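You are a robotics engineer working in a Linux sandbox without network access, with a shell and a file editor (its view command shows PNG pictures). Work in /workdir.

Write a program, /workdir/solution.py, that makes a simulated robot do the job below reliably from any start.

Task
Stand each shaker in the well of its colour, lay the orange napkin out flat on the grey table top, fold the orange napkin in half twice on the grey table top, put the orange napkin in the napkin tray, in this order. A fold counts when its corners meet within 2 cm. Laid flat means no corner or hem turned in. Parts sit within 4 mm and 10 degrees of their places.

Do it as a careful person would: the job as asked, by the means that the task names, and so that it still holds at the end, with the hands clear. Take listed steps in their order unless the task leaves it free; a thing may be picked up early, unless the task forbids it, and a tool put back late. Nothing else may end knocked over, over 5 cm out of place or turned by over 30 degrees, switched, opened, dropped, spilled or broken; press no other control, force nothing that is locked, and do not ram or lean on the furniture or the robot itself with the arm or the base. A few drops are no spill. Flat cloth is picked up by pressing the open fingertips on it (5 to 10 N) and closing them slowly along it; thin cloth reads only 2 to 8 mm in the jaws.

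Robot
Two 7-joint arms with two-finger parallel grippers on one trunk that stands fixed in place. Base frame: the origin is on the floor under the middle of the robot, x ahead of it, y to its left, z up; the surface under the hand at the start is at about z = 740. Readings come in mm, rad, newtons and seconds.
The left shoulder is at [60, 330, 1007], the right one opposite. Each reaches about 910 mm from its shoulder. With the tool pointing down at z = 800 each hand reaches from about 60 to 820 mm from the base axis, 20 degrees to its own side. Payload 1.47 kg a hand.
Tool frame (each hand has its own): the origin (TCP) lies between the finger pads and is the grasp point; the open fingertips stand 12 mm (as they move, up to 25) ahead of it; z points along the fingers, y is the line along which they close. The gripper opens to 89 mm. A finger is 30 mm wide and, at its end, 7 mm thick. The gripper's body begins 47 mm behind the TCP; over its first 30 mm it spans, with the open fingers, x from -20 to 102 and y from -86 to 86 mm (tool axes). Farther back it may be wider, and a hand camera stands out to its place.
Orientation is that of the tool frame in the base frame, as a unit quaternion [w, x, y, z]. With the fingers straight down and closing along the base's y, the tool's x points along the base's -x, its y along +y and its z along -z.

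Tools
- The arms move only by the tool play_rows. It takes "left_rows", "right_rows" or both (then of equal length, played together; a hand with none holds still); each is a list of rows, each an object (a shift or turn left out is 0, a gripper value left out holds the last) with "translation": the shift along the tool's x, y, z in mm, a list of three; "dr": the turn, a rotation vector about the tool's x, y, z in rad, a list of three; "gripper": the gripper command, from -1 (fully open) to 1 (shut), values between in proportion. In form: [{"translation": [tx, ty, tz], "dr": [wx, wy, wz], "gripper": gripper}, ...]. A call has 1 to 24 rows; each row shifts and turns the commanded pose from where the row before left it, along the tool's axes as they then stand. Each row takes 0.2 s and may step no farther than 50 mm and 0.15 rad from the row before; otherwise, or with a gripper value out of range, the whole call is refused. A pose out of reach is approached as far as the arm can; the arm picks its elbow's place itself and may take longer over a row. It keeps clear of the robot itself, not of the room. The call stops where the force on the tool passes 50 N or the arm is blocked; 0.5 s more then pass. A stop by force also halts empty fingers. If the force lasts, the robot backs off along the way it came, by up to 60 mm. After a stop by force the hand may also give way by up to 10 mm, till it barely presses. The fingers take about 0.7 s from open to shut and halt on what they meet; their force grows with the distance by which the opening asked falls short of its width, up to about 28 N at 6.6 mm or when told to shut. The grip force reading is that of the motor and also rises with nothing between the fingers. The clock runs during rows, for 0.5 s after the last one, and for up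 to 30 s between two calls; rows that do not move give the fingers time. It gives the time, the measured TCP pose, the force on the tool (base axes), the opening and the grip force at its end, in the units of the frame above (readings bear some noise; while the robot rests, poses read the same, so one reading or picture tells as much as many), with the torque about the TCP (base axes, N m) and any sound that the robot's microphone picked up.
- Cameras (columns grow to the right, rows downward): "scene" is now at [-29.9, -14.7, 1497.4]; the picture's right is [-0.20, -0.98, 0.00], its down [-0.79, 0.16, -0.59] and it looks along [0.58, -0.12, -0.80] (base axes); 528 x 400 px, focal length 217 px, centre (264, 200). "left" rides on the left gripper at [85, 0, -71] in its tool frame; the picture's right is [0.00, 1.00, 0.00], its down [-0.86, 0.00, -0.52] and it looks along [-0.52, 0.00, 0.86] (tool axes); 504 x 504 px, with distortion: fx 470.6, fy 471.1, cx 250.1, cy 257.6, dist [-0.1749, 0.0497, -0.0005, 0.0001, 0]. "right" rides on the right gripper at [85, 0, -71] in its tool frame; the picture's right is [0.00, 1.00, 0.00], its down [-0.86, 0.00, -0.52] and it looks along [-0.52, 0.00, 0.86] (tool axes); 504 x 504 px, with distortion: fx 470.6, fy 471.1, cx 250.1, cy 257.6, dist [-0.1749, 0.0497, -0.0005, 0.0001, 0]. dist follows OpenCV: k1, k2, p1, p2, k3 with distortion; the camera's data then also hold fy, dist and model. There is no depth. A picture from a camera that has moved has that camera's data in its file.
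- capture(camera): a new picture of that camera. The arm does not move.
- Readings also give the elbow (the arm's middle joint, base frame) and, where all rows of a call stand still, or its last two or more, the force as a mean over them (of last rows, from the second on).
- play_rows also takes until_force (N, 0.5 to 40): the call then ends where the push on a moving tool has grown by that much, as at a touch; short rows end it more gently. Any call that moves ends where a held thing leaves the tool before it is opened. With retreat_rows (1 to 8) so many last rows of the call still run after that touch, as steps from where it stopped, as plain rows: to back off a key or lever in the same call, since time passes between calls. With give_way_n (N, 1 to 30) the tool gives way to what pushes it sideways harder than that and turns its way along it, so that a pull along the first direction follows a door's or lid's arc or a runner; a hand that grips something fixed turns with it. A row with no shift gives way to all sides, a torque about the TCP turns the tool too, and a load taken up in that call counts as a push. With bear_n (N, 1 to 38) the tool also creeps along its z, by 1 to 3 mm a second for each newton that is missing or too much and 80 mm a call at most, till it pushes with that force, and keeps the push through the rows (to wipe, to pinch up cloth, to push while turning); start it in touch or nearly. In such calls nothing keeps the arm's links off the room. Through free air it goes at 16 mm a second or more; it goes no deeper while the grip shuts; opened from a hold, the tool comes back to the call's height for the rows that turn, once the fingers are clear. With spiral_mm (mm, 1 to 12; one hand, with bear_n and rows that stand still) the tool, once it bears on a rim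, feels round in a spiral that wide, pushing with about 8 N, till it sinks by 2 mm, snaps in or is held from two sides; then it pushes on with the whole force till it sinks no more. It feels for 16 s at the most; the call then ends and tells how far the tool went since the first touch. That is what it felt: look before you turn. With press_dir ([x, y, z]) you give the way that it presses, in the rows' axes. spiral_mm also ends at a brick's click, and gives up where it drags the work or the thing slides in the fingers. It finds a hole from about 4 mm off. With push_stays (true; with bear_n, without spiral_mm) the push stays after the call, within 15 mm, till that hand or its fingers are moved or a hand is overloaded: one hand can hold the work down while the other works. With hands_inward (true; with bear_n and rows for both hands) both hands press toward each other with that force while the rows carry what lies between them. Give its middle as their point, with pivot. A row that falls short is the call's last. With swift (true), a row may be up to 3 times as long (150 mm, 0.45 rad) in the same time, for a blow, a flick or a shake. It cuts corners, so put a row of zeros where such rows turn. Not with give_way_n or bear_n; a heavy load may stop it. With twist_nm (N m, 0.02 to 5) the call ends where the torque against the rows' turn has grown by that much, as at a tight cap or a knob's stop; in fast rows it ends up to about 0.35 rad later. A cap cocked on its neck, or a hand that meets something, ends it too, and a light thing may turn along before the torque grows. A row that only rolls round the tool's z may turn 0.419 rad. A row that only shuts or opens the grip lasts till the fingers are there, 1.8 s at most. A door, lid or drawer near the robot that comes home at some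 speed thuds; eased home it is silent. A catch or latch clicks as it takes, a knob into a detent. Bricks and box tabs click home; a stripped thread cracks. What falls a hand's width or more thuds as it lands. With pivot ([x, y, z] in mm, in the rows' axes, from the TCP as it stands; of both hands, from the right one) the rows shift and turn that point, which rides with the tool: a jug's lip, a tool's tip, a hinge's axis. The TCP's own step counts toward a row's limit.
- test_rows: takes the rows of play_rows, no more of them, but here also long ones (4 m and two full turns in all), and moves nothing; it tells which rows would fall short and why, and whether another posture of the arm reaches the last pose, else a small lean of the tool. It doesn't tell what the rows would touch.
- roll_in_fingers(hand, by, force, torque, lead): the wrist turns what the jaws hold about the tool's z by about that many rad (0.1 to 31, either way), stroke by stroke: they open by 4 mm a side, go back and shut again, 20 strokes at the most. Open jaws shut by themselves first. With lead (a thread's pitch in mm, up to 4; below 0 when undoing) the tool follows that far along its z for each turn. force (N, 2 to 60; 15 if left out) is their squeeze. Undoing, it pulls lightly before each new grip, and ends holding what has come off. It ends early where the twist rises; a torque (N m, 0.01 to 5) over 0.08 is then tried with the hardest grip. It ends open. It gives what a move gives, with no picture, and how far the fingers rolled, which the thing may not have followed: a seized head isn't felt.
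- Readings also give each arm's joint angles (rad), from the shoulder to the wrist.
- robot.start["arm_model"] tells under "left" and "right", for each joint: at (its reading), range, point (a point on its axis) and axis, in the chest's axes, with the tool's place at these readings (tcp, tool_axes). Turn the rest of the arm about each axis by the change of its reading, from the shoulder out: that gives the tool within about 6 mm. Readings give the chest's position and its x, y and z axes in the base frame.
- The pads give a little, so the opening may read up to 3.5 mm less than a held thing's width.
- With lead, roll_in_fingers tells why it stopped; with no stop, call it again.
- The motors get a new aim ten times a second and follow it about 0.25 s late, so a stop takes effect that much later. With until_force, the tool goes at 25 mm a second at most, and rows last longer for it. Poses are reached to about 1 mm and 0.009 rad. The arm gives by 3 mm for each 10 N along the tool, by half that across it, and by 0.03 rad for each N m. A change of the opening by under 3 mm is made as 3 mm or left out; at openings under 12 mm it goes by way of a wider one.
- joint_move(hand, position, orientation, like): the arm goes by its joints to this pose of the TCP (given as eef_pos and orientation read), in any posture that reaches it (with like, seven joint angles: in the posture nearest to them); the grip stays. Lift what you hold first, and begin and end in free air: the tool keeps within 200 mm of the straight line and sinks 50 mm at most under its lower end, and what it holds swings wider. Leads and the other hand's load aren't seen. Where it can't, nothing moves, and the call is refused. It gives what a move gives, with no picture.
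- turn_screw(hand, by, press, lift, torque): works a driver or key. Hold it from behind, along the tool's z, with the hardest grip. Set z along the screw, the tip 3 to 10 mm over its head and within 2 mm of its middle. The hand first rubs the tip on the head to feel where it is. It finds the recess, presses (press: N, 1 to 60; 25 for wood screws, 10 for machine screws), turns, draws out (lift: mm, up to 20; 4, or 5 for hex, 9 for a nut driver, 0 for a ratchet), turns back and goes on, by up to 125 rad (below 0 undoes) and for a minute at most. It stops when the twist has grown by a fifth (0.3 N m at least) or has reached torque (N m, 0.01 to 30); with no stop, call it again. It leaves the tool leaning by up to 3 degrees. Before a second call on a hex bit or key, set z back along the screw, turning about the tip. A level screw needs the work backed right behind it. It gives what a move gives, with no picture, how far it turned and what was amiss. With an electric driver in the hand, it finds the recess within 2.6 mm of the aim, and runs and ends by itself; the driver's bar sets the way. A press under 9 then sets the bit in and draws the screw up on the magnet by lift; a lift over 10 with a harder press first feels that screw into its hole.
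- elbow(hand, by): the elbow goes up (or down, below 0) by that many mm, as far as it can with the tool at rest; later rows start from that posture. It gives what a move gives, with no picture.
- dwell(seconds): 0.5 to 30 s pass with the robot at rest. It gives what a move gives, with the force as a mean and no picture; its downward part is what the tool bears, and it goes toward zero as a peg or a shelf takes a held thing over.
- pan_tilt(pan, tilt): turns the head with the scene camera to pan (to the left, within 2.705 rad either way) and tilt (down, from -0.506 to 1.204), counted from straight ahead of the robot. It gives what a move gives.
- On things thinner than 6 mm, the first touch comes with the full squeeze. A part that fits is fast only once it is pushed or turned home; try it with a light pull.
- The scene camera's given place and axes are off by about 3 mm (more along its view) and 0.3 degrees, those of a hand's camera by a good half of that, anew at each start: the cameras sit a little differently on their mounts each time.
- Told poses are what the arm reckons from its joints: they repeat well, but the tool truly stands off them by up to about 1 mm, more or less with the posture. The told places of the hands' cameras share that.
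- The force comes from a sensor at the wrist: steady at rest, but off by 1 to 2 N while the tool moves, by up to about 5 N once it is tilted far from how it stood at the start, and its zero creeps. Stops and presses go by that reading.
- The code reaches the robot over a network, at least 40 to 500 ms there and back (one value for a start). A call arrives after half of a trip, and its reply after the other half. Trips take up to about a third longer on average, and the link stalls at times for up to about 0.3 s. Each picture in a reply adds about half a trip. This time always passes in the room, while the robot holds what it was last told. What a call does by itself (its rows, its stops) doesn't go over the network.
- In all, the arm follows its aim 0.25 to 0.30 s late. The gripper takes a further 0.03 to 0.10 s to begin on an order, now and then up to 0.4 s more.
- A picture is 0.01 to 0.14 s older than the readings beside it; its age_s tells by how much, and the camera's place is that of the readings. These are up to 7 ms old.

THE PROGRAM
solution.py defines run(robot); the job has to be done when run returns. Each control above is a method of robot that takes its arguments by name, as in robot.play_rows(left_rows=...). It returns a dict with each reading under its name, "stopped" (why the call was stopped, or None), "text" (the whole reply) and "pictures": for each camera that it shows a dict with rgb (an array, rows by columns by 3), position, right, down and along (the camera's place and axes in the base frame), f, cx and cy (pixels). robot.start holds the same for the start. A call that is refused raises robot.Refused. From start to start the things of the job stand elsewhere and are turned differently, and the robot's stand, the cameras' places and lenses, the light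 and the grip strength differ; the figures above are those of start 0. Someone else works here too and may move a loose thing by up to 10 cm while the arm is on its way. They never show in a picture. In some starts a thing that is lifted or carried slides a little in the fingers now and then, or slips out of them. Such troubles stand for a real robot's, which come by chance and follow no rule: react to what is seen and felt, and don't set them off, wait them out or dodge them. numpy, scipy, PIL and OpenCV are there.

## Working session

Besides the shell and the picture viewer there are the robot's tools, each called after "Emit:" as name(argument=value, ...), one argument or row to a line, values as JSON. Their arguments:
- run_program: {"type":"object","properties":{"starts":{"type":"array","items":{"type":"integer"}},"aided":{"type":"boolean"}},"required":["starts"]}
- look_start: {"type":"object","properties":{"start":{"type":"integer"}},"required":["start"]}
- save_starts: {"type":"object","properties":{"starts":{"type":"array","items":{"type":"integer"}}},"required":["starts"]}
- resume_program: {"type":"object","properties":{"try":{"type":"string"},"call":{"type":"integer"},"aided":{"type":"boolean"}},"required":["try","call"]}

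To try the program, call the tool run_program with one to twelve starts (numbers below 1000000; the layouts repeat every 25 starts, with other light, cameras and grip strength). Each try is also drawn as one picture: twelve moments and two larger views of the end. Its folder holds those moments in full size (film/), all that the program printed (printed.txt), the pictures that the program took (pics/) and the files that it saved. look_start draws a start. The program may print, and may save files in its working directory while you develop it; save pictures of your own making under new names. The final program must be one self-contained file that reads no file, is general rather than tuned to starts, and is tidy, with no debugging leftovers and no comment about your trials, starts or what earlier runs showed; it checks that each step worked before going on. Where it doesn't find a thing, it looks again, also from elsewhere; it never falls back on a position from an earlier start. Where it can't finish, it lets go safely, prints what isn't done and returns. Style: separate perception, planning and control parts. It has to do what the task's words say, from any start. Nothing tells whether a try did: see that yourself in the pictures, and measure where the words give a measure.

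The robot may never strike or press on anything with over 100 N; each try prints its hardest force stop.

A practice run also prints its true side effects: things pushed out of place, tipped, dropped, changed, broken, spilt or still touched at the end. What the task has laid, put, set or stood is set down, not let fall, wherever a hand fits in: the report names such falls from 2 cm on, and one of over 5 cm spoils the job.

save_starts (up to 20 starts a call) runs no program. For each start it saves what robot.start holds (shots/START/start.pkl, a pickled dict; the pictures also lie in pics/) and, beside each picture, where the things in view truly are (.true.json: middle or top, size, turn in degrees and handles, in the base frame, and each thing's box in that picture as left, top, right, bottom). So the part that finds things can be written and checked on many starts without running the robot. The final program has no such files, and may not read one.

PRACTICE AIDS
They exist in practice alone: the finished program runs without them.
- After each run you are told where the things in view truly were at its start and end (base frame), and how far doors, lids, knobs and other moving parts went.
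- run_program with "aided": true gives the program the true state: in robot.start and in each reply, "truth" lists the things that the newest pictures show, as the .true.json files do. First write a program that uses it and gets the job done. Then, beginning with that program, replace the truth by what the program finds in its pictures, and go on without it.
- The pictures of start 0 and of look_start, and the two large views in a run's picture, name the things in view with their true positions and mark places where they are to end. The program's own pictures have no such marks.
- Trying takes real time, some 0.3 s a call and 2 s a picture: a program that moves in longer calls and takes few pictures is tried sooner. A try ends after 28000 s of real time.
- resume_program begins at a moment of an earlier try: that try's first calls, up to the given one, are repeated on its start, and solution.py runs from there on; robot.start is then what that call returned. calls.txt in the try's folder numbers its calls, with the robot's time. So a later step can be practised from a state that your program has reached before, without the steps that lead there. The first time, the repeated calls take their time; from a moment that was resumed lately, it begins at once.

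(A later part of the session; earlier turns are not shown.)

```bash
cd /workdir && cat src/f_control.py src/g_shakers.py
```

```text
# ======================================================================================================
# Control
# ======================================================================================================

EASY_POSTURE = [0.0, 0.0, 0.0, 1.8, 0.0, 1.3, 0.0]      # elbow up, wrist in the middle of its range
SWING_Z = TRAVEL_Z + 60.0                               # a move by the joints may sink on its way
REST = {"left": camera_pose((400, 400, 1230)), "right": camera_pose((400, -400, 1230))}


@dataclass
class Step:
    """A waypoint of one hand; what is None stays as it is. It takes at least so many rows."""
    position: np.ndarray = None
    frame: np.ndarray = None
    gap: float = None
    rows: int = 1


class Arms:
    """The robot's hands and cameras, moved in terms of base-frame poses."""

    def __init__(self, robot):
        self.robot = robot
        self.readings = dict(robot.start)
        self.tints = {}

    def _take(self, reply):
        self.readings.update(reply)
        return reply

    def pose(self, hand):
        w, x, y, z = self.readings[hand + "_orientation"]
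        return np.array(self.readings[hand + "_eef_pos"], float), Rotation.from_quat([x, y, z, w]).as_matrix()

    def position(self, hand):
        return self.pose(hand)[0]

    def gap(self, hand):
        return self.readings[hand + "_finger_gap"]

    def force(self, hand):
        return np.array(self.readings[hand + "_contact_force"], float)

    def look(self, camera):
        """A new picture, with the camera's colour cast taken out."""
        data = self._take(self.robot.capture(camera=camera))["pictures"][camera]
        picture = Picture(data, self.pose(camera), self.gap(camera)) if camera in HANDS else Picture(data)
        if camera not in self.tints:
            self.tints[camera] = picture.table_tint().astype(np.float32)
        picture.rgb /= self.tints[camera]
        return picture

    def _rows(self, ways, pace):
        """Rows for each hand's list of steps; the hands reach their n-th steps together."""
        poses = {hand: self.pose(hand) for hand in ways}
        rows = {hand: [] for hand in ways}
        for steps in zip_longest(*ways.values(), fillvalue=Step()):
            legs, count = {}, 1
            for hand, step in zip(ways, steps):
                position, frame = poses[hand]
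                shift = np.zeros(3) if step.position is None else step.position - position
                turn = np.zeros(3) if step.frame is None else turn_vector(frame.T @ step.frame)
                legs[hand] = (frame, shift, turn, step.gap)
                poses[hand] = (position + shift, frame @ turn_matrix(turn))
                count = max(count, step.rows, math.ceil(norm(shift) / pace), math.ceil(norm(turn) / 0.14))
            for hand, (frame, shift, turn, gap) in legs.items():
                for k in range(count):
                    row = {"translation": ((frame @ turn_matrix(turn * k / count)).T @ shift / count).tolist(),
                           "dr": (turn / count).tolist()}
                    if gap is not None:
                        row["gripper"] = float(np.clip(1 - 2 * gap / FULL_GAP, -1, 1))
                    rows[hand].append(row)
        return rows

    def move(self, ways, pace=48.0, **options):
        """Play {hand: [Step, ...]} at up to pace mm a row. Returns why it was stopped, or None."""
        rows = self._rows(ways, pace)
        for first in range(0, len(next(iter(rows.values()))), 24):
            batch = {hand + "_rows": rows[hand][first:first + 24] for hand in rows}
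            stopped = self._take(self.robot.play_rows(**batch, **options))["stopped"]
            if stopped:
                return stopped
        return None

    def is_at(self, hand, position, frame, within=5.0):
        now, axes = self.pose(hand)
        return norm(now - position) < within and norm(turn_vector(axes.T @ frame)) < 0.06

    def can_reach(self, hand, position, frame):
        """Whether the arm gets there from its present posture."""
        now, axes = self.pose(hand)
        row = {"translation": (axes.T @ (position - now)).tolist(), "dr": turn_vector(axes.T @ frame).tolist()}
        return "fall short" not in self.robot.test_rows(**{hand + "_rows": [row]})["text"]

    def is_wound_up(self, hand):
        """Whether the joints that roll the upper arm and the forearm are far from their middles."""
        return np.abs(self.readings[hand + "_joint angles"])[[0, 2, 4]].max() > 1.7

    def swing(self, hand, position, frame):
        """Go by the joints into an easy posture at this pose, or above it if it is low; where that is refused, stay."""
        if self.position(hand)[2] < SWING_Z - 10.0:
            self.move({hand: [Step(at_height(self.position(hand), SWING_Z))]})
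        x, y, z, w = Rotation.from_matrix(frame).as_quat().tolist()
        with suppress(self.robot.Refused):
            self._take(self.robot.joint_move(hand=hand, position=at_height(position, max(position[2], SWING_Z)).tolist(),
                                             orientation=[w, x, y, z], like=EASY_POSTURE))

    def glide(self, goals, gap):
        """Take hands by rows up to the height of travel, across and down to {hand: (position, frame)}."""
        self.move({hand: [Step(at_height(self.position(hand), max(self.position(hand)[2], TRAVEL_Z))),
                          Step(at_height(position, max(position[2], TRAVEL_Z)), frame, gap), Step(position)]
                   for hand, (position, frame) in goals.items()})

    def travel(self, goals, gap=None, descent=0.0):
        """Take empty hands to {hand: (position, frame)} over the things on the table, able to descend so far from there.

        Long ways go by the joints, since rows wind an arm up where its elbow passes over its shoulder.
        """
        for hand in sorted(goals, key=lambda hand: SIDES[hand] * (self.position(hand) - goals[hand][0])[1]):
            if norm(goals[hand][0] - self.position(hand)) > 200.0 or self.is_wound_up(hand):
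                self.swing(hand, *goals[hand])
        if not all(self.is_at(hand, *goal) and (gap is None or abs(self.gap(hand) - gap) < 3.0) for hand, goal in goals.items()):
            self.glide(goals, gap)
        for hand, (position, frame) in goals.items():
            if not self.is_at(hand, position, frame) or descent and not self.can_reach(hand, position - descent * UP, frame):
                self.swing(hand, position, frame)
                self.glide({hand: (position, frame)}, gap)
                if not self.is_at(hand, position, frame):
                    raise Trouble(f"the {hand} hand fell short of {np.round(position)}")

    def rest(self, *hands):
        away = {hand: REST[hand] for hand in hands or HANDS if not self.is_at(hand, *REST[hand])}
        if away:
            self.travel(away, FULL_GAP)

    def settle(self, hand, position, frame):
        """Come to rest at a pose, as exactly as the arm allows."""
        for _ in range(3):
            self.move({hand: [Step(position, frame), Step(rows=2)]}, pace=25.0)
            if norm(self.position(hand) - position) < 0.35:
                break

    def feel_down(self, hand, z, force):
        """Go down to this height, or till the hand meets something. Returns whether it did."""
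        return bool(self.move({hand: [Step(at_height(self.position(hand), z))]}, pace=4.0, until_force=force))

    def set_gap(self, gap, *hands):
        self.move({hand: [Step(gap=gap)] for hand in hands})

    def down_in_tool(self, hand):
        return (self.pose(hand)[1].T @ -UP).tolist()

    def fingertips(self, hand):
        position, frame = self.pose(hand)
        return position + tip_length(self.gap(hand)) * frame[:, 2]

    def yaw(self, hand):
        return azimuth(self.pose(hand)[1][:, 0])

    def make_way(self, hand, xy):
        """Rest this hand well to its side of a place where the other is going to work."""
        position, frame = REST[hand]
        goal = np.array([position[0], SIDES[hand] * max(abs(position[1]), SIDES[hand] * xy[1] + 280.0), position[2]])
        if not self.is_at(hand, goal, frame):
            self.travel({hand: (goal, frame)}, FULL_GAP)

    def hover(self, strokes):
        """Bring the fingers over their strokes, where their cameras see the cloth below."""
        self.travel({hand: (at_height(stroke.start, TRAVEL_Z), stroke.frame) for hand, stroke in strokes.items()},
                    max(stroke.gaps[0] for stroke in strokes.values()), TRAVEL_Z - TABLE_Z - 20.0)

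    def touch_down(self, strokes, floor=0.0):
        """Lower the fingertips onto the cloth where their strokes start."""
        poses = {hand: fingertip_pose(stroke.start, floor + 12.0, stroke.frame) for hand, stroke in strokes.items()}
        self.move({hand: [Step(position + 16 * UP, frame, strokes[hand].gaps[0]), Step(position, rows=2)]
                   for hand, (position, frame) in poses.items()})
        for hand, pose in poses.items():
            if not self.is_at(hand, *pose):
                raise Trouble(f"the {hand} hand does not get down to the cloth")
            self.feel_down(hand, TABLE_Z + 10.0, 3.0)

    def rub(self, strokes, force):
        """Run the strokes slowly, with the fingertips pressed down by this force."""
        count = math.ceil(max(max(abs(s.gaps[1] - s.gaps[0]), norm(s.end - s.start)) for s in strokes.values()) / 6.5)
        ways = {hand: [Step(rows=4)] for hand in strokes}
        for (hand, stroke), share in product(strokes.items(), np.linspace(0, 1, count + 1)[1:]):
            gap = np.interp(share, (0, 1), stroke.gaps)
            # Opening fingers draw back, so the hand follows them down. A row that only works the grip
            # would last till the fingers stand still, hence the slight rise.
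            rise = 0.02 * count * share - max(tip_length(stroke.gaps[0]) - tip_length(gap), 0.0)
            ways[hand].append(Step(self.position(hand) + at_height(share * (stroke.end - stroke.start), rise), gap=gap))
        self.move({hand: way + [Step(rows=4)] for hand, way in ways.items()}, bear_n=force, press_dir=self.down_in_tool(next(iter(strokes))))

    def holds(self, hand, width):
        return abs(self.gap(hand) - width) < 5.0

    def is_gripping(self, hand):
        return self.gap(hand) > 20.0 and self.readings[hand + "_grasp_force"] > 8.0

    def holds_cloth(self, hand, least=0.3):
        return least < self.gap(hand) < 16.0

    def carry_cloth(self, waypoints, pace):
        """Take the cloth through a list of {hand: (position, frame)}; the hands must arrive with it."""
        stopped = self.move({hand: [Step(*waypoint[hand]) for waypoint in waypoints] for hand in waypoints[0]}, pace)
        for hand, pose in waypoints[-1].items():
            if not self.holds_cloth(hand):
                raise Trouble(f"the napkin has slipped from the {hand} hand")
        for hand, pose in waypoints[-1].items():
            if not self.is_at(hand, *pose, within=14.0):
                raise Trouble(f"the {hand} hand has fallen short with the napkin: {stopped}")

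    def lift(self, height, *hands):
        self.move({hand: [Step(self.position(hand) + height * UP)] for hand in hands}, pace=15.0)


# ======================================================================================================
# The job's steps
# ======================================================================================================

SURVEYS = (     # places of the hands' cameras; each further set is used only while something is missing
    ({"left": (410, 110, 1270), "right": (410, -310, 1270)}, {"left": (720, 110, 1270), "right": (700, -320, 1270)}),
    ({"left": (540, 320, 1290), "right": (540, -60, 1290)}, {"left": (700, 380, 1270), "right": (690, -90, 1270)}),
)


def other_hand(hand):
    return HANDS[1 - HANDS.index(hand)]


def look_down(arms, xy, height=500.0, yaw=0.0):
    """A picture from above this place, by the hand on its side."""
    hand = "left" if xy[1] > 0 else "right"
    place = at_height(xy - 0.1 * height * heading(yaw), TABLE_Z + height)
    arms.travel({hand: camera_pose(place, yaw), other_hand(hand): REST[other_hand(hand)]}, FULL_GAP)
    return arms.look(hand)


def interpret(world, above, slanted):
    """Renew what is known from pictures of the whole table. Returns the names of what they do not show."""
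    world.table = world.table or find_table(above)
    if world.table is None:
        return ["table's edge"]
    found = {"stand": find_stand(above), "tray": find_tray(above, world.table), "napkin": find_napkin(above)}
    missing = [name for name, thing in found.items() if thing is None]
    for name in found.keys() - missing:
        setattr(world, name, found[name])
    if world.stand is None:
        return missing
    world.standing = name_shakers(above + [slanted], standing_caps(above, world.table, world.stand), world.standing, world.stand)
    lying = {colour: find_lying(above, colour, world.table, world.stand) for colour in COLOURS if colour not in world.standing}
    world.lying = {colour: shaker for colour, shaker in lying.items() if shaker}
    world.bare = bare_table(above + [slanted], world.table, [slab for slab in (world.stand, world.tray) if slab], world.bare)
    return missing + [f"{colour} shaker" for colour, shaker in lying.items() if not shaker]


def survey(arms, world):
    """Look over the whole table, from more places if anything is not seen. Returns the names of what is missing."""
    arms.rest()
    slanted, above = arms.look("scene"), []
    for stations in SURVEYS:
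        for station in stations:
            arms.travel({hand: camera_pose(place) for hand, place in station.items()}, FULL_GAP)
            above += [arms.look(hand) for hand in station]
        missing = interpret(world, above, slanted)
        if not missing and not world.lying:
            break
    return missing


# ---- shakers -----------------------------------------------------------------------------------------

def grip_rigid(arms, hand, position, frame, width, name):
    """From above this pose, lower the open fingers round a thing and shut them on it."""
    arms.move({hand: [Step(position + 42 * UP, frame)]})
    if arms.feel_down(hand, position[2], 4.0):
        raise Trouble(f"the fingers met something on their way round the {name}")
    arms.move({hand: [Step(gap=width + 4), Step(gap=0.0), Step()]})
    if not arms.holds(hand, width):
        raise Trouble(f"the {name} is not in the fingers")


def set_down(arms, hand, z):
    """Lower the held shaker till it rests, at about this height of the TCP, and leave it."""
    arms.move({hand: [Step(at_height(arms.position(hand), min(arms.position(hand)[2], z + 22.0)))]}, pace=25.0)
    arms.feel_down(hand, z - 12.0, 4.0)
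    arms.set_gap(arms.gap(hand) + 12.0, hand)
    arms.lift(50.0, hand)


def grasp_shaker(arms, world, colour, plan):
    """Take a standing shaker after a close look at it."""
    hand, cap, frame = plan.hand, world.standing.pop(colour), tool_frame(plan.pick_yaw, plan.tilt)
    arms.rest(other_hand(hand))
    arms.travel({hand: (cap + (LOOK_RISE - GRASP_DEPTH) * UP, frame)}, PICK_GAP)
    caps = find_caps(arms.look(hand), Grid.around(cap, 24, 0.5), cap[2])
    if not caps:
        raise Trouble(f"the {colour} shaker is not where it stood")
    grip_rigid(arms, hand, at_height(caps[0][1], cap[2] - GRASP_DEPTH), frame, 2 * SHAKER_RADIUS, f"{colour} shaker")


def held_cap(arms, hand, picture, colour):
    cap = measure_cap(picture, arms.position(hand) + GRASP_DEPTH * UP, 12)
    if cap is None or not arms.holds(hand, 2 * SHAKER_RADIUS):
        raise Trouble(f"the {colour} shaker has left the fingers")
    return cap


def seat_shaker(arms, world, colour, hand, height_error):
    """From the place before its well, look at the well and at the held shaker and put the one in the other."""
    picture = arms.look(hand)
    picture.place[2] -= height_error
    position, frame = arms.pose(hand)
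    foot_to_tcp = position - held_cap(arms, hand, picture, colour) + SHAKER_HEIGHT * UP
    well = measure_ring(picture, well_of(world.stand, colour), colour)
    if well is None:
        raise Trouble(f"the {colour} well is not where it was")
    arms.move({hand: [Step(at_height(well + foot_to_tcp[:2], position[2]))]}, pace=25.0)
    arms.settle(hand, at_height(well, STAND_TOP + 5) + foot_to_tcp, frame)
    floor = WELL_FLOOR + foot_to_tcp[2]
    arms.feel_down(hand, floor - 6, 4.0)
    for search in ({}, {"spiral_mm": 4.0}):
        if arms.position(hand)[2] > floor + 8:
            arms.move({hand: [Step(rows=8)]}, bear_n=8.0, press_dir=arms.down_in_tool(hand), **search)
    if arms.position(hand)[2] > floor + 8:
        raise Trouble(f"the {colour} shaker does not enter its well")
    arms.set_gap(RELEASE_GAP, hand)
    arms.lift(40.0, hand)
    world.standing[colour] = at_height(well, WELL_FLOOR + SHAKER_HEIGHT)


def bring_home(arms, world, colour, plan):
    """Carry a standing shaker to its well; if it cannot be seated, it is put back."""
    hand, cap = plan.hand, world.standing[colour]
    grasp_shaker(arms, world, colour, plan)
    start = arms.position(hand)
    way = [Step(*pose) for pose in plan_carry(world, colour, start, plan)[:-1]]
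    height_error = held_cap(arms, hand, arms.look(hand), colour)[2] - cap[2]
    try:
        arms.move({hand: way + [Step()]}, pace=30.0)
        seat_shaker(arms, world, colour, hand, height_error)
    except Trouble:
        if arms.holds(hand, 2 * SHAKER_RADIUS):
            arms.move({hand: [Step(at_height(arms.position(hand), way[-1].position[2]))] + way[::-1]}, pace=30.0)
            set_down(arms, hand, start[2])
        raise


def put_aside(arms, world, colour, plan):
    """Stand a shaker on a free spot of the table."""
    grasp_shaker(arms, world, colour, plan)
    way = plan_carry(world, colour, arms.position(plan.hand), plan)
    if arms.move({plan.hand: [Step(*pose) for pose in way]}, pace=30.0):
        raise Trouble(f"the {colour} shaker has not got to the free spot")
    set_down(arms, plan.hand, plan.target[2] - GRASP_DEPTH)


def carry_lying(arms, colour, carry):
    grip_rigid(arms, carry.hand, *carry.poses[0], carry.width, f"{colour} shaker")
    if arms.move({carry.hand: [Step(*pose) for pose in carry.poses[1:-1]]}, pace=30.0):
        raise Trouble(f"the {colour} shaker has not got to the free spot")
    set_down(arms, carry.hand, carry.poses[-1][0][2])


def hover_over(arms, carry):
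    position, frame = carry.poses[0]
    arms.rest(other_hand(carry.hand))
    arms.travel({carry.hand: (position + LOOK_RISE * UP, frame)}, min(carry.width + 24.0, WIDE_GAP))


def stand_up(arms, world, colour):
    """Turn a lying shaker upright once its cap has been seen; one that lies badly is first laid down in the open."""
    shaker = find_lying([look_down(arms, world.lying[colour].centre, 300.0)], colour, world.table, world.stand)
    if shaker is None:
        raise Trouble(f"the {colour} shaker is not where it lay")
    world.lying[colour] = shaker
    for end in (shaker, shaker.moved(-2 * FILLING_OFFSET * heading(shaker.yaw), math.pi)):
        carry = plan_stand_up(world, colour, end)
        if carry is None:
            break
        hover_over(arms, carry)
        face = lying_cap(arms.look(carry.hand), end)
        if face is not None:
            shift = at_height(face - end.point(SHAKER_HEIGHT / 2), 0.0)
            carry.poses[:2] = [(position + shift, frame) for position, frame in carry.poses[:2]]
            return carry_lying(arms, colour, carry)
    carry = plan_relay(world, colour)
    if carry is None:
        raise Trouble(f"the {colour} shaker lies where no hand can take it")
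    hover_over(arms, carry)
    return carry_lying(arms, colour, carry)


def slide_stand(arms, world, shift, turn):
    """Take the stand by its near end and slide it over the table."""
    grip = plan_stand_grip(world, shift, turn)
    if grip is None:
        raise Trouble("the stand cannot be slid")
    hand, start, end = grip
    arms.rest(other_hand(hand))
    arms.travel({hand: (start[0] + LOOK_RISE * UP, start[1])}, WIDE_GAP)
    grip_rigid(arms, hand, *start, STAND_SIZE[1], "stand")
    stopped = arms.move({hand: [Step(*end, rows=16)]}, pace=6.0, until_force=20.0)
    share = norm(arms.position(hand) - start[0]) / norm(end[0] - start[0]) if stopped else 1.0
    world.stand_shift, world.stand_turn = world.stand_shift + share * shift, world.stand_turn + share * turn
    arms.set_gap(WIDE_GAP, hand)
    arms.lift(70.0, hand)
    if stopped:
        raise Trouble("the stand has met something")


def seat_standing_shakers(arms, world):
    """Seat the shakers, those of the far wells first; one that cannot go straight to its well is set aside."""
    while todo := [colour for colour in world.standing if not world.is_home(colour)]:
        todo.sort(key=lambda c: -min(norm(well_of(world.stand, c) - shoulder[:2]) for shoulder in SHOULDERS.values()))
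        astray = [colour for colour in todo if world.stand.distance(world.standing[colour]) < 0]
        plans = ((c, plan_transfer(world, c, seated_cap(world.stand, c))) for c in ([] if astray else todo))
        if chosen := next(((colour, plan) for colour, plan in plans if plan), None):
            bring_home(arms, world, *chosen)
            continue
        plans = ((colour, plan_aside(world, colour)) for colour in astray or todo)
        if chosen := next(((colour, plan) for colour, plan in plans if plan), None):
            return put_aside(arms, world, *chosen)
        raise Trouble("no hand can take the shakers that are left")
    return None


def shaker_round(arms, world):
    """Look, and do what is due next for the shakers. Returns whether they are all home."""
    if missing := survey(arms, world):
        raise Trouble("not in view: " + ", ".join(missing))
    todo = [colour for colour in COLOURS if not world.is_home(colour)]
    if fallen := next((colour for colour, shaker in world.lying.items()
                       if plan_stand_up(world, colour, shaker) or plan_relay(world, colour)), None):
        stand_up(arms, world, fallen)
    elif not all(well_in_reach(world.stand, colour) for colour in todo):
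        shift = plan_stand_shift(world)
        if shift is None:
            raise Trouble("the far wells cannot be brought within reach")
        slide_stand(arms, world, *shift)
    elif todo:
        seat_standing_shakers(arms, world)
    elif norm(world.stand_shift) > 8.0 or abs(world.stand_turn) > 0.05:
        slide_stand(arms, world, -world.stand_shift, -world.stand_turn)
    else:
        return True
    return False


def free_hands(arms):
    """Set down whatever rigid thing a hand still holds, and draw the hands up."""
    for hand in HANDS:
        if arms.position(hand)[2] < TRAVEL_Z + 30.0:
            if arms.is_gripping(hand):
                arms.feel_down(hand, TABLE_Z + 24.0, 4.0)
            arms.set_gap(max(arms.gap(hand) + 12.0, RELEASE_GAP), hand)
            arms.lift(50.0, hand)


def stand_shakers(arms, world):
    for _ in range(16):
        try:
            if shaker_round(arms, world):
                return
        except Trouble as trouble:
            print(f"Trying again: {trouble}")
            free_hands(arms)
    raise Trouble("the shakers do not all get into their wells")
```

```bash
cd /workdir && cat exp/dbg.py exp/r1.py exp/r2.py lg3.sh last.sh ed.py
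```

```text
import functools, inspect, traceback
_ARMS = [None]
CAP = 750
class Cap(BaseException): pass
def print(*a):
    with open('log.txt', 'a') as f:
        f.write(('%6.1f ' % _ARMS[0].readings['t'] if _ARMS[0] else '') + ' '.join(str(x) for x in a) + '\n')
def dsave(name, im):
    im = np.asarray(im)
    if im.dtype != np.uint8:
        im = (np.clip(im, 0, 1) * 255).astype(np.uint8)
    if im.ndim == 3:
        im = im[..., ::-1]
    cv2.imwrite(name, im[::-1, ::-1])
np.set_printoptions(suppress=True, precision=1, linewidth=250, legacy='1.25')
def tr(arms, label=''):
    for t in arms.readings.get('truth') or []:
        if t['name'] == 'orange napkin':
            c = np.array(t['own_corners'])
            D = lambda i, j: int(round(norm(c[i] - c[j])))
            print('   TRUTH', label, c.astype(int).tolist(), t.get('lies_open'), t.get('top_z'), 'sides', [D(k, (k + 1) % 4) for k in range(4)], 'diag', D(0, 2), D(1, 3))
            return c
def st(arms, label):
    print(label, arms.readings.get('stopped'), *[(h[0], arms.position(h), arms.gap(h), arms.force(h)) for h in HANDS])
def draw(n, name, s=1.0):
    im=(np.clip(n.colours,0,1)*255).astype(np.uint8)[::-1,::-1,::-1].copy()
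    def px(p):
        c=(np.array(p[:2])-n.grid.low)/n.grid.step
        return int(round((n.grid.shape[1]-1-c[1])*s)),int(round((n.grid.shape[0]-1-c[0])*s))
    for p in n.outline[::4]: cv2.circle(im,px(p),0,(255,255,0),-1)
    for p in n.quad.corners: cv2.circle(im,px(p),2,(255,0,0),-1)
    for c in n.corners:
        cv2.line(im,px(c.tip+4*c.outward),px(c.tip+15*c.outward),(0,255,0) if c.sharpness>.4 else (0,0,255),1)
        cv2.putText(im,'%d'%(math.exp(-c.doubt)*100),px(c.tip+22*c.outward+[0,8]),0,0.4,(0,0,0),1)
    r0, c0 = np.array(px(n.outline.max(0) + 45))[::-1].clip(0); r1, c1 = np.array(px(n.outline.min(0) - 45))[::-1]
    im = im[r0:r1, c0:c1].copy()
    cv2.putText(im, name[:-4], (2, 12), 0, 0.45, (255, 0, 0), 1)
    cv2.imwrite(name, im)
_init0 = Arms.__init__
def _init(self, robot):
    _init0(self, robot); _ARMS[0] = self; self.calls = 0; self.t0 = robot.start['t']
Arms.__init__ = _init
_take0 = Arms._take
def _take(self, reply):
    self.calls += 1
    if reply.get('t', 0) > self.t0 + CAP: raise Cap()
    s = reply.get('stopped')
    r = _take0(self, reply)
    if s and 'changed by as much' not in s: print('   STOPPED', s[:200])
    if 'short' in reply.get('text', ''): print('   SHORT', [l[:260] for l in reply['text'].split('\n') if 'short' in l])
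    return r
Arms._take = _take
_n0 = Napkin.__init__
def _n(self, *a, **k):
    _n0(self, *a, **k)
    who = inspect.stack()[1].function
    name = 'n%04d%s.png' % (_ARMS[0].readings['t'], '' if who == 'view_napkin' else 'c' if who != '<listcomp>' else 'lr'[int(self.eye[1] < self.centre[1])] + 'c')
    draw(self, name)
    print('  ', name, 'area %.3f' % self.spread, 'cut' if self.cut_off else '', 'len', self.quad.lengths, 'gaps', self.corner_gaps(), 'dents', self.dents(), 'rum %d' % self.rumpling(), 'mid', self.quad.centre,
          [(c.tip.round().astype(int).tolist(), round(c.doubt, 2)) for c in self.corners if c.doubt < .8])
    if inspect.stack()[1].function == 'view_napkin': tr(_ARMS[0])
Napkin.__init__ = _n
def _trace(name, result=False):
    f = globals().get(name)
    if f is None: return
    @functools.wraps(f)
    def g(*a, **k):
        if not result: print('>', name, 'call', _ARMS[0].calls, [x for x in a if isinstance(x, (str, int, float, TouchUp))])
        r = f(*a, **k)
        if result: print('=', name, str(r).replace('\n', '')[:420])
        return r
    globals()[name] = g
for _f in 'stand_shakers bring_home slide_stand stand_up put_aside hang_and_lay take_corner touch_up bend_back slide_napkin draw_out let_go make_fold flip_over press_hem put_in_tray'.split(): _trace(_f)
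for _f in 'survey find_tray plan_work_area plan_stand_retreat plan_spread pull_taut without_camera_error corner_shift corner_flaws plan_touch_ups hem_crossing trailing_angle'.split(): _trace(_f, True)
_rub0 = Arms.rub
def _rub(self, strokes, force):
    _rub0(self, strokes, force)
    print('   rub', *[(h[0], s.gaps, self.position(h), self.gap(h), self.force(h)) for h, s in strokes.items()])
Arms.rub = _rub
_cc0 = Arms.carry_cloth
def _cc(self, waypoints, pace):
    try: _cc0(self, waypoints, pace)
    finally: print('   carry', *[(h[0], self.position(h) - p[0], self.gap(h)) for h, p in waypoints[-1].items()])
Arms.carry_cloth = _cc
import os
RUN = int(os.path.basename(os.getcwd())[:3]) if os.path.basename(os.getcwd())[:3].isdigit() else 0
def snap(arms, hand, label):
    arms.look(hand); print(label, 'gap', arms.gap(hand)); tr(arms, label)
_ta0 = trailing_angle
def trailing_angle(picture, pinch, ahead):
    r = _ta0(picture, pinch, ahead); c = tr(_ARMS[0], 'tow %s' % pinch)
    if c is not None: print('   true angle %.2f' % wrap(azimuth(pinch - c.mean(0)[:2]) - azimuth(ahead)))
    return r
_take2 = Arms._take
def _take(self, reply):
    r = _take2(self, reply)
    who = [f.function for f in inspect.stack(0)[1:9] if f.function not in ('_take', 'g', '<listcomp>', '_rub', '_cc')][:3]
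    if 'look' not in who[:1]:
        with open('joints.txt', 'a') as f:
            f.write('%6.1f %-42s' % (self.readings['t'], '<'.join(who)) + ' | '.join(' '.join('%5.2f' % q for q in self.readings[h + '_joint angles']) + ' %4.0f %4.0f %4.0f' % tuple(self.position(h)) for h in HANDS) + '\n')
    return r
Arms._take = _take
_take1 = Arms._take
def _take(self, reply):
    r = _take1(self, reply)
    if 'short' in reply.get('text', ''):
        for h in HANDS:
            if h + ' hand out' in reply['text']: print('      ', h, np.round(self.readings[h + '_joint angles'], 2).tolist(), self.position(h), 'z', np.round(self.pose(h)[1][:, 2], 2).tolist(), 'margin %.0f' % reach_margin(h, *self.pose(h)))
    return r
Arms._take = _take
for _f in 'find_lying lying_cap'.split(): _trace(_f, True)
def _tp(name):
    f = globals()[name]
    def g(*a):
        r = f(*a); print('=', name, r and (r.hand, r.width, r.poses[0][0], r.poses[-1][0])); return r
    globals()[name] = g
_tp('plan_relay'); _tp('plan_stand_up')
_sw0 = Arms.swing
def _sw(self, hand, position, frame):
    _sw0(self, hand, position, frame)
    if norm((self.position(hand) - position)[:2]) > 5 or self.is_wound_up(hand): print('   SWING', hand, 'refused' if norm((self.position(hand) - position)[:2]) > 5 else 'wound', self.position(hand), position, np.round(self.readings[hand + '_joint angles'], 1).tolist())
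Arms.swing = _sw
_run0 = run
def run(robot):
    try:
        if robot.start['t'] < 1:
            return _run0(robot)
        arms, world = Arms(robot), World()
        survey(arms, world)
        do_napkin(arms, world)
        arms.rest()
    except BaseException as t:
        print('TROUBLE', traceback.format_exc()[-700:])
_run0 = run
def run(robot):
    try:
        arms, world = Arms(robot), World()
        if robot.start['t'] < 1:
            for hand in HANDS:
                arms.swing(hand, *REST[hand])
        stand_shakers(arms, world)
        arms.rest()
    except BaseException as t:
        print('TROUBLE', traceback.format_exc()[-700:])
#!/bin/bash
# compact log: top views, actions, troubles
sed -n "/${2:-plan_work_area}/,\$p" /workdir/runs/$1/log.txt | sed 's/array//g; s/, */,/g; s/  */ /g; s/(\[ */[/g; s/\])/]/g' | grep -v -E '= plan_(spread|first|second|touch)|without_camera|c\.png|> take_corner|find_tray|= survey| carry |hem_cross| rub |> bend_back|> let_go|pull_taut' | sed -E 's/ mid \[.*//; s/TouchUp\(kind=//; s/(gap=[0-9]+)\.[0-9]*/\1/; s/ call [0-9]+ \[\]$/&/; s/ sides \[.*//' | cut -c1-${3:-150}
#!/bin/bash
# last.sh nruns npics nlines: logs and last pictures of the last runs
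cd /workdir; date; ds=$(ls -d runs/* | tail -${1:-1})
for d in $ds; do echo $d; sed 's/array//g; s/, */,/g; s/  */ /g; s/(\[ */[/g; s/\])/]/g' $d/log.txt | grep -v -E "= plan_|without_cam| rub " | sed -E 's/ mid \[.*//' | cut -c1-200 | tail -${3:-20}; done
python3 - ${2:-4} $ds <<'PY'
import sys,glob,cv2,numpy as np,os
n=int(sys.argv[1]); rows=[]; W=min(n,6) if n%6==0 or n<6 else 4; S=300 if W<=4 else 250
for d in sys.argv[2:]:
    fs=[f for f in sorted(glob.glob(d+'/pics/*.png'))][-n:]
    ims=[]
    for f in fs:
        im=cv2.imread(f); im=im[70:430,72:432].copy() if im.shape[0]>450 else cv2.resize(im[130:310,174:354],(360,360),interpolation=cv2.INTER_CUBIC)
        cv2.putText(im,d[5:8]+' '+os.path.basename(f)[:-4],(3,15),0,.5,(255,0,0),1); ims.append(cv2.resize(im,(S,S),interpolation=cv2.INTER_AREA))
    while len(ims)%W: ims.append(np.zeros_like(ims[0]))
    rows+=[np.hstack(ims[i:i+W]) for i in range(0,len(ims),W)]
cv2.imwrite('m0.png',np.vstack(rows))
PY
def sub(p, a, b, n=1):
    s=open(p).read(); assert s.count(a)>=1, (p,a); open(p,'w').write(s.replace(a,b) if n==0 else s.replace(a,b,n))
def between(p, a, b, new):
    s=open(p).read(); i=s.index(a); j=s.index(b,i) if b else len(s); open(p,'w').write(s[:i]+new+s[j:])
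H,B,C,D,E,F,G,K=['/workdir/src/'+n for n in 'a_head.py b_percep.py c_napkin.py d_plan.py e_clothplan.py f_control.py g_shakers.py h_cloth.py'.split()]
```

```bash
cd /workdir && cat src/d_plan.py
```

```text
# ======================================================================================================
# Planning
# ======================================================================================================

SHOULDERS = {"left": np.array([60.0, 330.0, 1007.0]), "right": np.array([60.0, -330.0, 1007.0])}
SIDES = {"left": 1.0, "right": -1.0}
ARM_LENGTH, WRIST_OFFSET, WRIST_TO_TCP = 648.8, 76.0, 247.0
GRASP_DEPTH = 7.0                       # the TCP lies this far under a shaker's cap
PICK_GAP, RELEASE_GAP = 60.0, 44.0
LOOK_RISE = 70.0                        # a shaker is looked at from this far above the grasp
LOOK_BACK = 52.0                        # a well is looked at from this far before it
CARRY_LEVELS = (TRAY_RIM + 9.0, WELL_FLOOR + SHAKER_HEIGHT + 11.0)   # heights of a carried shaker's foot
TILTS = np.radians([20, 30, 38, 45, 52])
LYING_TILT = -0.44                      # of the tool as it takes a lying shaker; it then turns by a right angle
WIDE_GAP = 82.0
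EASY_SPOT = np.array([500.0, 0.0])      # either hand can work here at any yaw
TRAVEL_Z = TABLE_Z + 130.0              # above this the fingers pass over everything


@dataclass
class World:
    """What is known of the things on the table."""
    table: Table = None
    stand: Slab = None
    tray: Slab = None
    bare: np.ndarray = field(default_factory=lambda: np.ones(SURVEY_GRID.shape))    # see bare_table
    standing: dict = field(default_factory=dict)        # colour -> centre of the cap
    lying: dict = field(default_factory=dict)           # colour -> Slab
    stand_shift: np.ndarray = field(default_factory=lambda: np.zeros(2))    # by which the hands have slid the stand
    stand_turn: float = 0.0                             # and turned it
    napkin: np.ndarray = None                           # its middle
    work_area: Slab = None                              # where it is spread; points away from the robot
    tried: list = field(default_factory=list)           # where the corners lie by which it was last to be hung
    slides: int = 0                                     # made since it was last laid down
    touch_ups: list = field(default_factory=list)       # likewise
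    hangs: int = 0                                      # made since it was last folded
    creases: list = field(default_factory=list)         # the directions in which the creases of its folds face
    hem_pressed: bool = False                           # since the second fold
    misses: int = 0                                     # of the pinch that is due
    chance: np.random.Generator = field(default_factory=lambda: np.random.default_rng(0))

    @property
    def folds(self):
        return len(self.creases)

    def leads_to_creases(self, direction):
        """How nearly a direction points to the side or corner at which the folded napkin is closed; zero if it is open."""
        return direction @ unit(np.sum([np.zeros(2)] + self.creases, axis=0))

    def laid_down(self, middle, tried=()):
        """The napkin has been hung and laid down anew."""
        self.napkin, self.tried, self.slides, self.touch_ups, self.creases = middle, list(tried), 0, [], []

    def is_home(self, colour):
        cap = self.standing.get(colour)
        return cap is not None and norm(cap[:2] - well_of(self.stand, colour)) < 6.0

    def floor(self, xy):
        """The height over the table of the surface at this place."""
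        return TRAY_FLOOR - TABLE_Z if self.tray.distance(xy) < 0 else 0.0

    def clearance(self, points, skip=()):
        """The least distance from these points to the wall and to anything that stands on the table."""
        xy, z = points[..., :2], points[..., 2]
        columns = [(np.abs(self.tray.distance(xy) + TRAY_WALL / 2) - TRAY_WALL / 2, TRAY_RIM)]
        columns += [(slab.distance(xy), slab.top) for name, slab in {"stand": self.stand, **self.lying}.items()
                    if name not in skip]
        columns += [(np.linalg.norm(xy - cap[:2], axis=-1) - SHAKER_RADIUS, cap[2])
                    for name, cap in self.standing.items() if name not in skip]
        gaps = [np.hypot(np.maximum(side, 0), np.maximum(z - top, 0)) + np.minimum(np.maximum(side, z - top), 0)
                for side, top in columns]
        return float(np.min(gaps + [self.table.to_wall(xy)]))


@lru_cache(maxsize=None)
def gripper_points(gap):
    """Points on the gripper's surface in the tool frame."""
    clouds = []
    for low, high in gripper_boxes(gap):
        step = 6.0 if high[2] > -48 and high[1] - low[1] < 40 else 14.0
        cloud = np.stack(np.meshgrid(*[np.linspace(a, b, int((b - a) / step) + 2) for a, b in zip(low, high)]), -1)
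        cloud = cloud.reshape(-1, 3)
        clouds.append(cloud[(np.isclose(cloud, low) | np.isclose(cloud, high)).any(1) & (cloud[:, 2] > -170)])
    return np.vstack(clouds)


def gripper_clearance(world, position, frame, gap, skip=()):
    return world.clearance(position + gripper_points(gap) @ frame.T, skip)


def reach_margin(hand, position, frame):
    """How much farther the arm could stretch at this pose."""
    to_shoulder = SHOULDERS[hand] - (position - WRIST_TO_TCP * frame[:, 2])
    along = to_shoulder @ frame[:, 2]
    return ARM_LENGTH - math.hypot(along, norm(to_shoulder - along * frame[:, 2]) - WRIST_OFFSET)


def outward_yaw(hand, xy):
    return azimuth(np.asarray(xy)[:2] - SHOULDERS[hand][:2])


def pose_cost(world, hand, position, frame, gap, skip, rise):
    """How awkward a pose is that is approached from above; infinite if it is out of reach or too tight."""
    margin = min(reach_margin(hand, position + lift * UP, frame) for lift in (0.0, rise))
    if margin < 8.0:
        return math.inf
    room = gripper_clearance(world, position, frame, gap, skip)
    if room < 1.0:
        return math.inf
    swing = wrap(azimuth(frame[:, 0]) - outward_yaw(hand, position))
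    return 0.5 * swing ** 2 + 3.0 * max(0.0, 1 - room / 10.0) ** 2 + 3.0 * max(0.0, 1 - margin / 40.0) ** 2


def shaker_points(centre, axis):
    """Points on a shaker's side."""
    across = unit(np.cross(axis, (0.3, 0.5, 0.7)))
    return np.array([centre + share * SHAKER_HEIGHT * axis + SHAKER_RADIUS * turn_matrix(k * math.pi / 6 * axis) @ across
                     for share in np.linspace(-0.5, 0.5, 5) for k in range(12)])


def is_free(world, colour, poses, load, gap, room):
    """Whether the gripper and its load, points in the tool frame, keep this room on a way through these poses."""
    points = np.vstack([gripper_points(gap), load])
    for (start, frame), (end, last) in zip(poses, poses[1:]):
        turn = turn_vector(frame.T @ last)
        for share in np.linspace(0, 1, int(norm(end - start) / 10 + norm(turn) * 8) + 2):
            if world.clearance(start + share * (end - start) + points @ (frame @ turn_matrix(share * turn)).T, (colour,)) < room:
                return False
    return True


def free_spots(world, near):
    """Bare places within easy reach of both hands, the nearest first."""
    spots = Grid((440, -180), (680, 180), 30.0).xy.reshape(-1, 2)
    spots = [spot for spot in spots[SURVEY_GRID.read(world.bare, spots) > 45.0]
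             if norm(spot - world.napkin) > 170.0 and world.clearance(at_height(spot, TABLE_Z)) > 50.0]
    return sorted(spots, key=lambda spot: norm(spot - near))


# ---- standing shakers --------------------------------------------------------------------------------

def best_yaw(world, hand, cap, tilt, gap, skip):
    """The cheapest way to have the fingers round a shaker with its cap here: (cost, yaw)."""
    outward = outward_yaw(hand, cap)
    return min((pose_cost(world, hand, cap - GRASP_DEPTH * UP, tool_frame(yaw, tilt), gap, skip, LOOK_RISE), yaw)
               for yaw in outward + np.radians(np.arange(-70, 71, 10)))


@dataclass
class Transfer:
    """How one hand takes a standing shaker and sets it down."""
    cost: float
    hand: str
    tilt: float
    pick_yaw: float
    place_yaw: float
    target: np.ndarray      # where its cap is to be


def plan_transfer(world, colour, target):
    """The best transfer of a standing shaker to where its cap shall be, or None."""
    best = None
    for hand, tilt in product(HANDS, TILTS):
        pick_cost, pick_yaw = best_yaw(world, hand, world.standing[colour], tilt, PICK_GAP, (colour,))
        place_cost, place_yaw = best_yaw(world, hand, target, tilt, RELEASE_GAP, (colour,))
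        crossing = max(0.0, -SIDES[hand] * (world.standing[colour][1] + target[1]) / 2)
        cost = pick_cost + place_cost + 1.5 * tilt ** 2 + crossing / 100.0
        if cost < (best.cost if best else math.inf):
            best = Transfer(cost, hand, float(tilt), pick_yaw, place_yaw, target)
    return best


def plan_aside(world, colour):
    """A transfer of a standing shaker to a free spot of the table, or None."""
    spots = free_spots(world, world.standing[colour][:2])[:3]
    return next(filter(None, (plan_transfer(world, colour, at_height(spot, TABLE_Z + SHAKER_HEIGHT)) for spot in spots)), None)


def seated_cap(stand, colour):
    return at_height(well_of(stand, colour), WELL_FLOOR + SHAKER_HEIGHT)


def well_in_reach(stand, colour, margin=16.0):
    cap = seated_cap(stand, colour)
    return any(reach_margin(hand, cap - GRASP_DEPTH * UP, tool_frame(outward_yaw(hand, cap), TILTS[-1])) > margin
               for hand in HANDS)


def plan_carry(world, colour, start, plan):
    """The lowest free way for a held shaker, as tool poses; the last but one is where its well is looked at."""
    before = plan.target[:2] - LOOK_BACK * heading(plan.place_yaw)
    side = left_of(unit(before - start[:2]))
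    yaws = (plan.pick_yaw, (plan.pick_yaw + plan.place_yaw) / 2, plan.place_yaw, plan.place_yaw)
    ways = [[(at_height(xy, level + SHAKER_HEIGHT - GRASP_DEPTH), tool_frame(yaw, plan.tilt)) for xy, yaw in
             zip((start, (start[:2] + before) / 2 + bend * side, before, plan.target), yaws)]
            for level in CARRY_LEVELS for bend in (0, 40, -40, 80, -80)]
    load = shaker_points((GRASP_DEPTH - SHAKER_HEIGHT / 2) * UP, UP) @ tool_frame(0.0, plan.tilt)
    return next((way for way in ways if is_free(world, colour, way, load, 2 * SHAKER_RADIUS, 8.0)), ways[5])


# ---- lying shakers -----------------------------------------------------------------------------------

@dataclass
class Carry:
    """How one hand takes a lying shaker: the first pose is the grasp, the last that at which it is set down."""
    hand: str
    width: float            # of the shaker between the fingers
    poses: list


def grasp_cost(world, colour, hand, position, frame, width):
    """How awkward a grasp of a lying shaker is; infinite if it cannot be made."""
    if abs(wrap(azimuth(frame[:, 0]) - outward_yaw(hand, position))) > 2.6 or reach_margin(hand, position, frame) < 20.0:
        return math.inf
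    return pose_cost(world, hand, position, frame, min(width + 24.0, WIDE_GAP), (colour,), TRAVEL_Z - position[2])


def lying_carries(world, colour, shaker, hand, grasp, width, tilts, end_height):
    """Free carries from this grasp, each with its spot and its turn; the tool goes from the first tilt to the second."""
    position, frame = grasp
    swing = wrap(azimuth(frame[:, 0]) - outward_yaw(hand, position))
    centre = at_height(shaker.centre, shaker.top - SHAKER_RADIUS)
    offset = (centre - position) @ frame
    load = (shaker_points(centre, at_height(heading(shaker.yaw), 0.0)) - position) @ frame
    for level, spot, aside in product((TABLE_Z + 62.0, TABLE_Z + 125.0), free_spots(world, EASY_SPOT)[:12], (0.0, 0.6, -0.6)):
        yaw = outward_yaw(hand, spot) + aside
        stops = [(at_height(shaker.centre, level), frame),
                 (at_height((shaker.centre + spot) / 2, level), tool_frame(yaw + (swing - aside) / 2, tilts[0] / 2)),
                 (at_height(spot, level), tool_frame(yaw)),
                 (at_height(spot, TABLE_Z + 62.0), tool_frame(yaw, tilts[1])),
                 (at_height(spot, TABLE_Z + end_height), tool_frame(yaw, tilts[1]))]
        poses = [(place - axes @ offset, axes) for place, axes in stops]
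        if is_free(world, colour, poses[::-1], load, width, 5.0):
            yield Carry(hand, width, [grasp] + poses), spot, yaw - azimuth(frame[:, 0])


def cap_grasps(world, colour, shaker):
    """The hands that can take a lying shaker from its cap's side, the better first: (cost, hand, grasp)."""
    grasp = at_height(shaker.point(12.0), shaker.top - 4.0), tool_frame(shaker.yaw, LYING_TILT)
    costs = sorted((grasp_cost(world, colour, hand, *grasp, 2 * SHAKER_RADIUS), hand) for hand in HANDS)
    return [(cost, hand, grasp) for cost, hand in costs if cost < math.inf]


def plan_stand_up(world, colour, shaker):
    """The carry that turns a lying shaker upright, or None."""
    return next((carry for _, hand, grasp in cap_grasps(world, colour, shaker) for carry, _, _ in lying_carries(
        world, colour, shaker, hand, grasp, 2 * SHAKER_RADIUS, (LYING_TILT, LYING_TILT + math.pi / 2), SHAKER_HEIGHT / 2)), None)


def plan_relay(world, colour):
    """The carry that takes a lying shaker across or by its ends, and lays it where it can be turned upright; or None."""
    shaker, grasps = world.lying[colour], []
    for tilt, quarter, hand in product((0.0, 0.35, 0.7), range(4), HANDS):
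        frame = tool_frame(shaker.yaw + quarter * math.pi / 2, tilt)
        width = SHAKER_HEIGHT if quarter % 2 else 2 * SHAKER_RADIUS
        grasp = at_height(shaker.centre, shaker.top - SHAKER_RADIUS) - (11.0 + 5.0 * tilt) * frame[:, 2], frame
        cost = grasp_cost(world, colour, hand, *grasp, width) + 2.0 * tilt + quarter % 2 + world.chance.uniform(0.0, 1.0)
        if cost < math.inf:
            grasps.append((cost, hand, grasp, width, (tilt, tilt)))
    for _, *grasp in sorted(grasps, key=lambda option: option[0]):
        for carry, spot, turn in lying_carries(world, colour, shaker, *grasp, SHAKER_RADIUS):
            laid = Slab(spot, shaker.yaw + turn, shaker.size, TABLE_Z + 2 * SHAKER_RADIUS)
            if any(cost < 2.2 for cost, _, _ in cap_grasps(world, colour, laid)):
                return carry
    return None


# ---- stand -------------------------------------------------------------------------------------------

def stand_and_load(world):
    return ("stand", *(colour for colour, cap in world.standing.items() if world.stand.distance(cap) < 0))


def stand_has_room(world, shift, turn):
    outline = np.vstack([world.stand.moved(share * shift, share * turn).outline() for share in (0.33, 0.66, 1.0)])
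    fresh = outline[world.stand.distance(outline) > 20.0]
    return (world.clearance(at_height(outline, TABLE_Z), stand_and_load(world)) > 8.0
            and np.all(SURVEY_GRID.read(world.bare, fresh) > 0.0))


def plan_stand_grip(world, shift, turn):
    """The hand and its two poses that slide the stand by its near end, or None."""
    stand = world.stand
    flip = math.pi * (heading(stand.yaw) @ stand.centre < 0)
    options = []
    for hand, tilt in product(HANDS, TILTS):
        height = TABLE_Z + 4.0 + tip_length(STAND_SIZE[1]) * math.cos(tilt) + 16.0 * math.sin(tilt)
        start, end = ((at_height(slab.centre - (STAND_SIZE[0] / 2 - 12.0) * heading(slab.yaw + flip), height),
                       tool_frame(slab.yaw + flip, tilt)) for slab in (stand, stand.moved(shift, turn)))
        cost = pose_cost(world, hand, *start, WIDE_GAP, ("stand",), LOOK_RISE)
        cost += pose_cost(world, hand, *end, WIDE_GAP, stand_and_load(world), LOOK_RISE)
        options.append((cost, hand, start, end))
    cost, *grip = min(options, key=lambda option: option[0])
    return grip if cost < math.inf else None


def plan_stand_shift(world):
    """The least (shift, turn) of the stand that brings its empty wells within reach, or None."""
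    empty = [colour for colour in COLOURS if not world.is_home(colour)]
    shifts = product(Grid((-120, -100), (20, 100), 10.0).xy.reshape(-1, 2), np.radians(np.arange(-24, 25, 4)))
    for shift, turn in sorted(shifts, key=lambda pair: norm(pair[0]) + 100 * abs(pair[1])):
        moved = world.stand.moved(shift, turn)
        if (all(well_in_reach(moved, colour, 26.0) for colour in empty) and stand_has_room(world, shift, turn)
                and plan_stand_grip(world, shift, turn)):
            return shift, float(turn)
    return None
```

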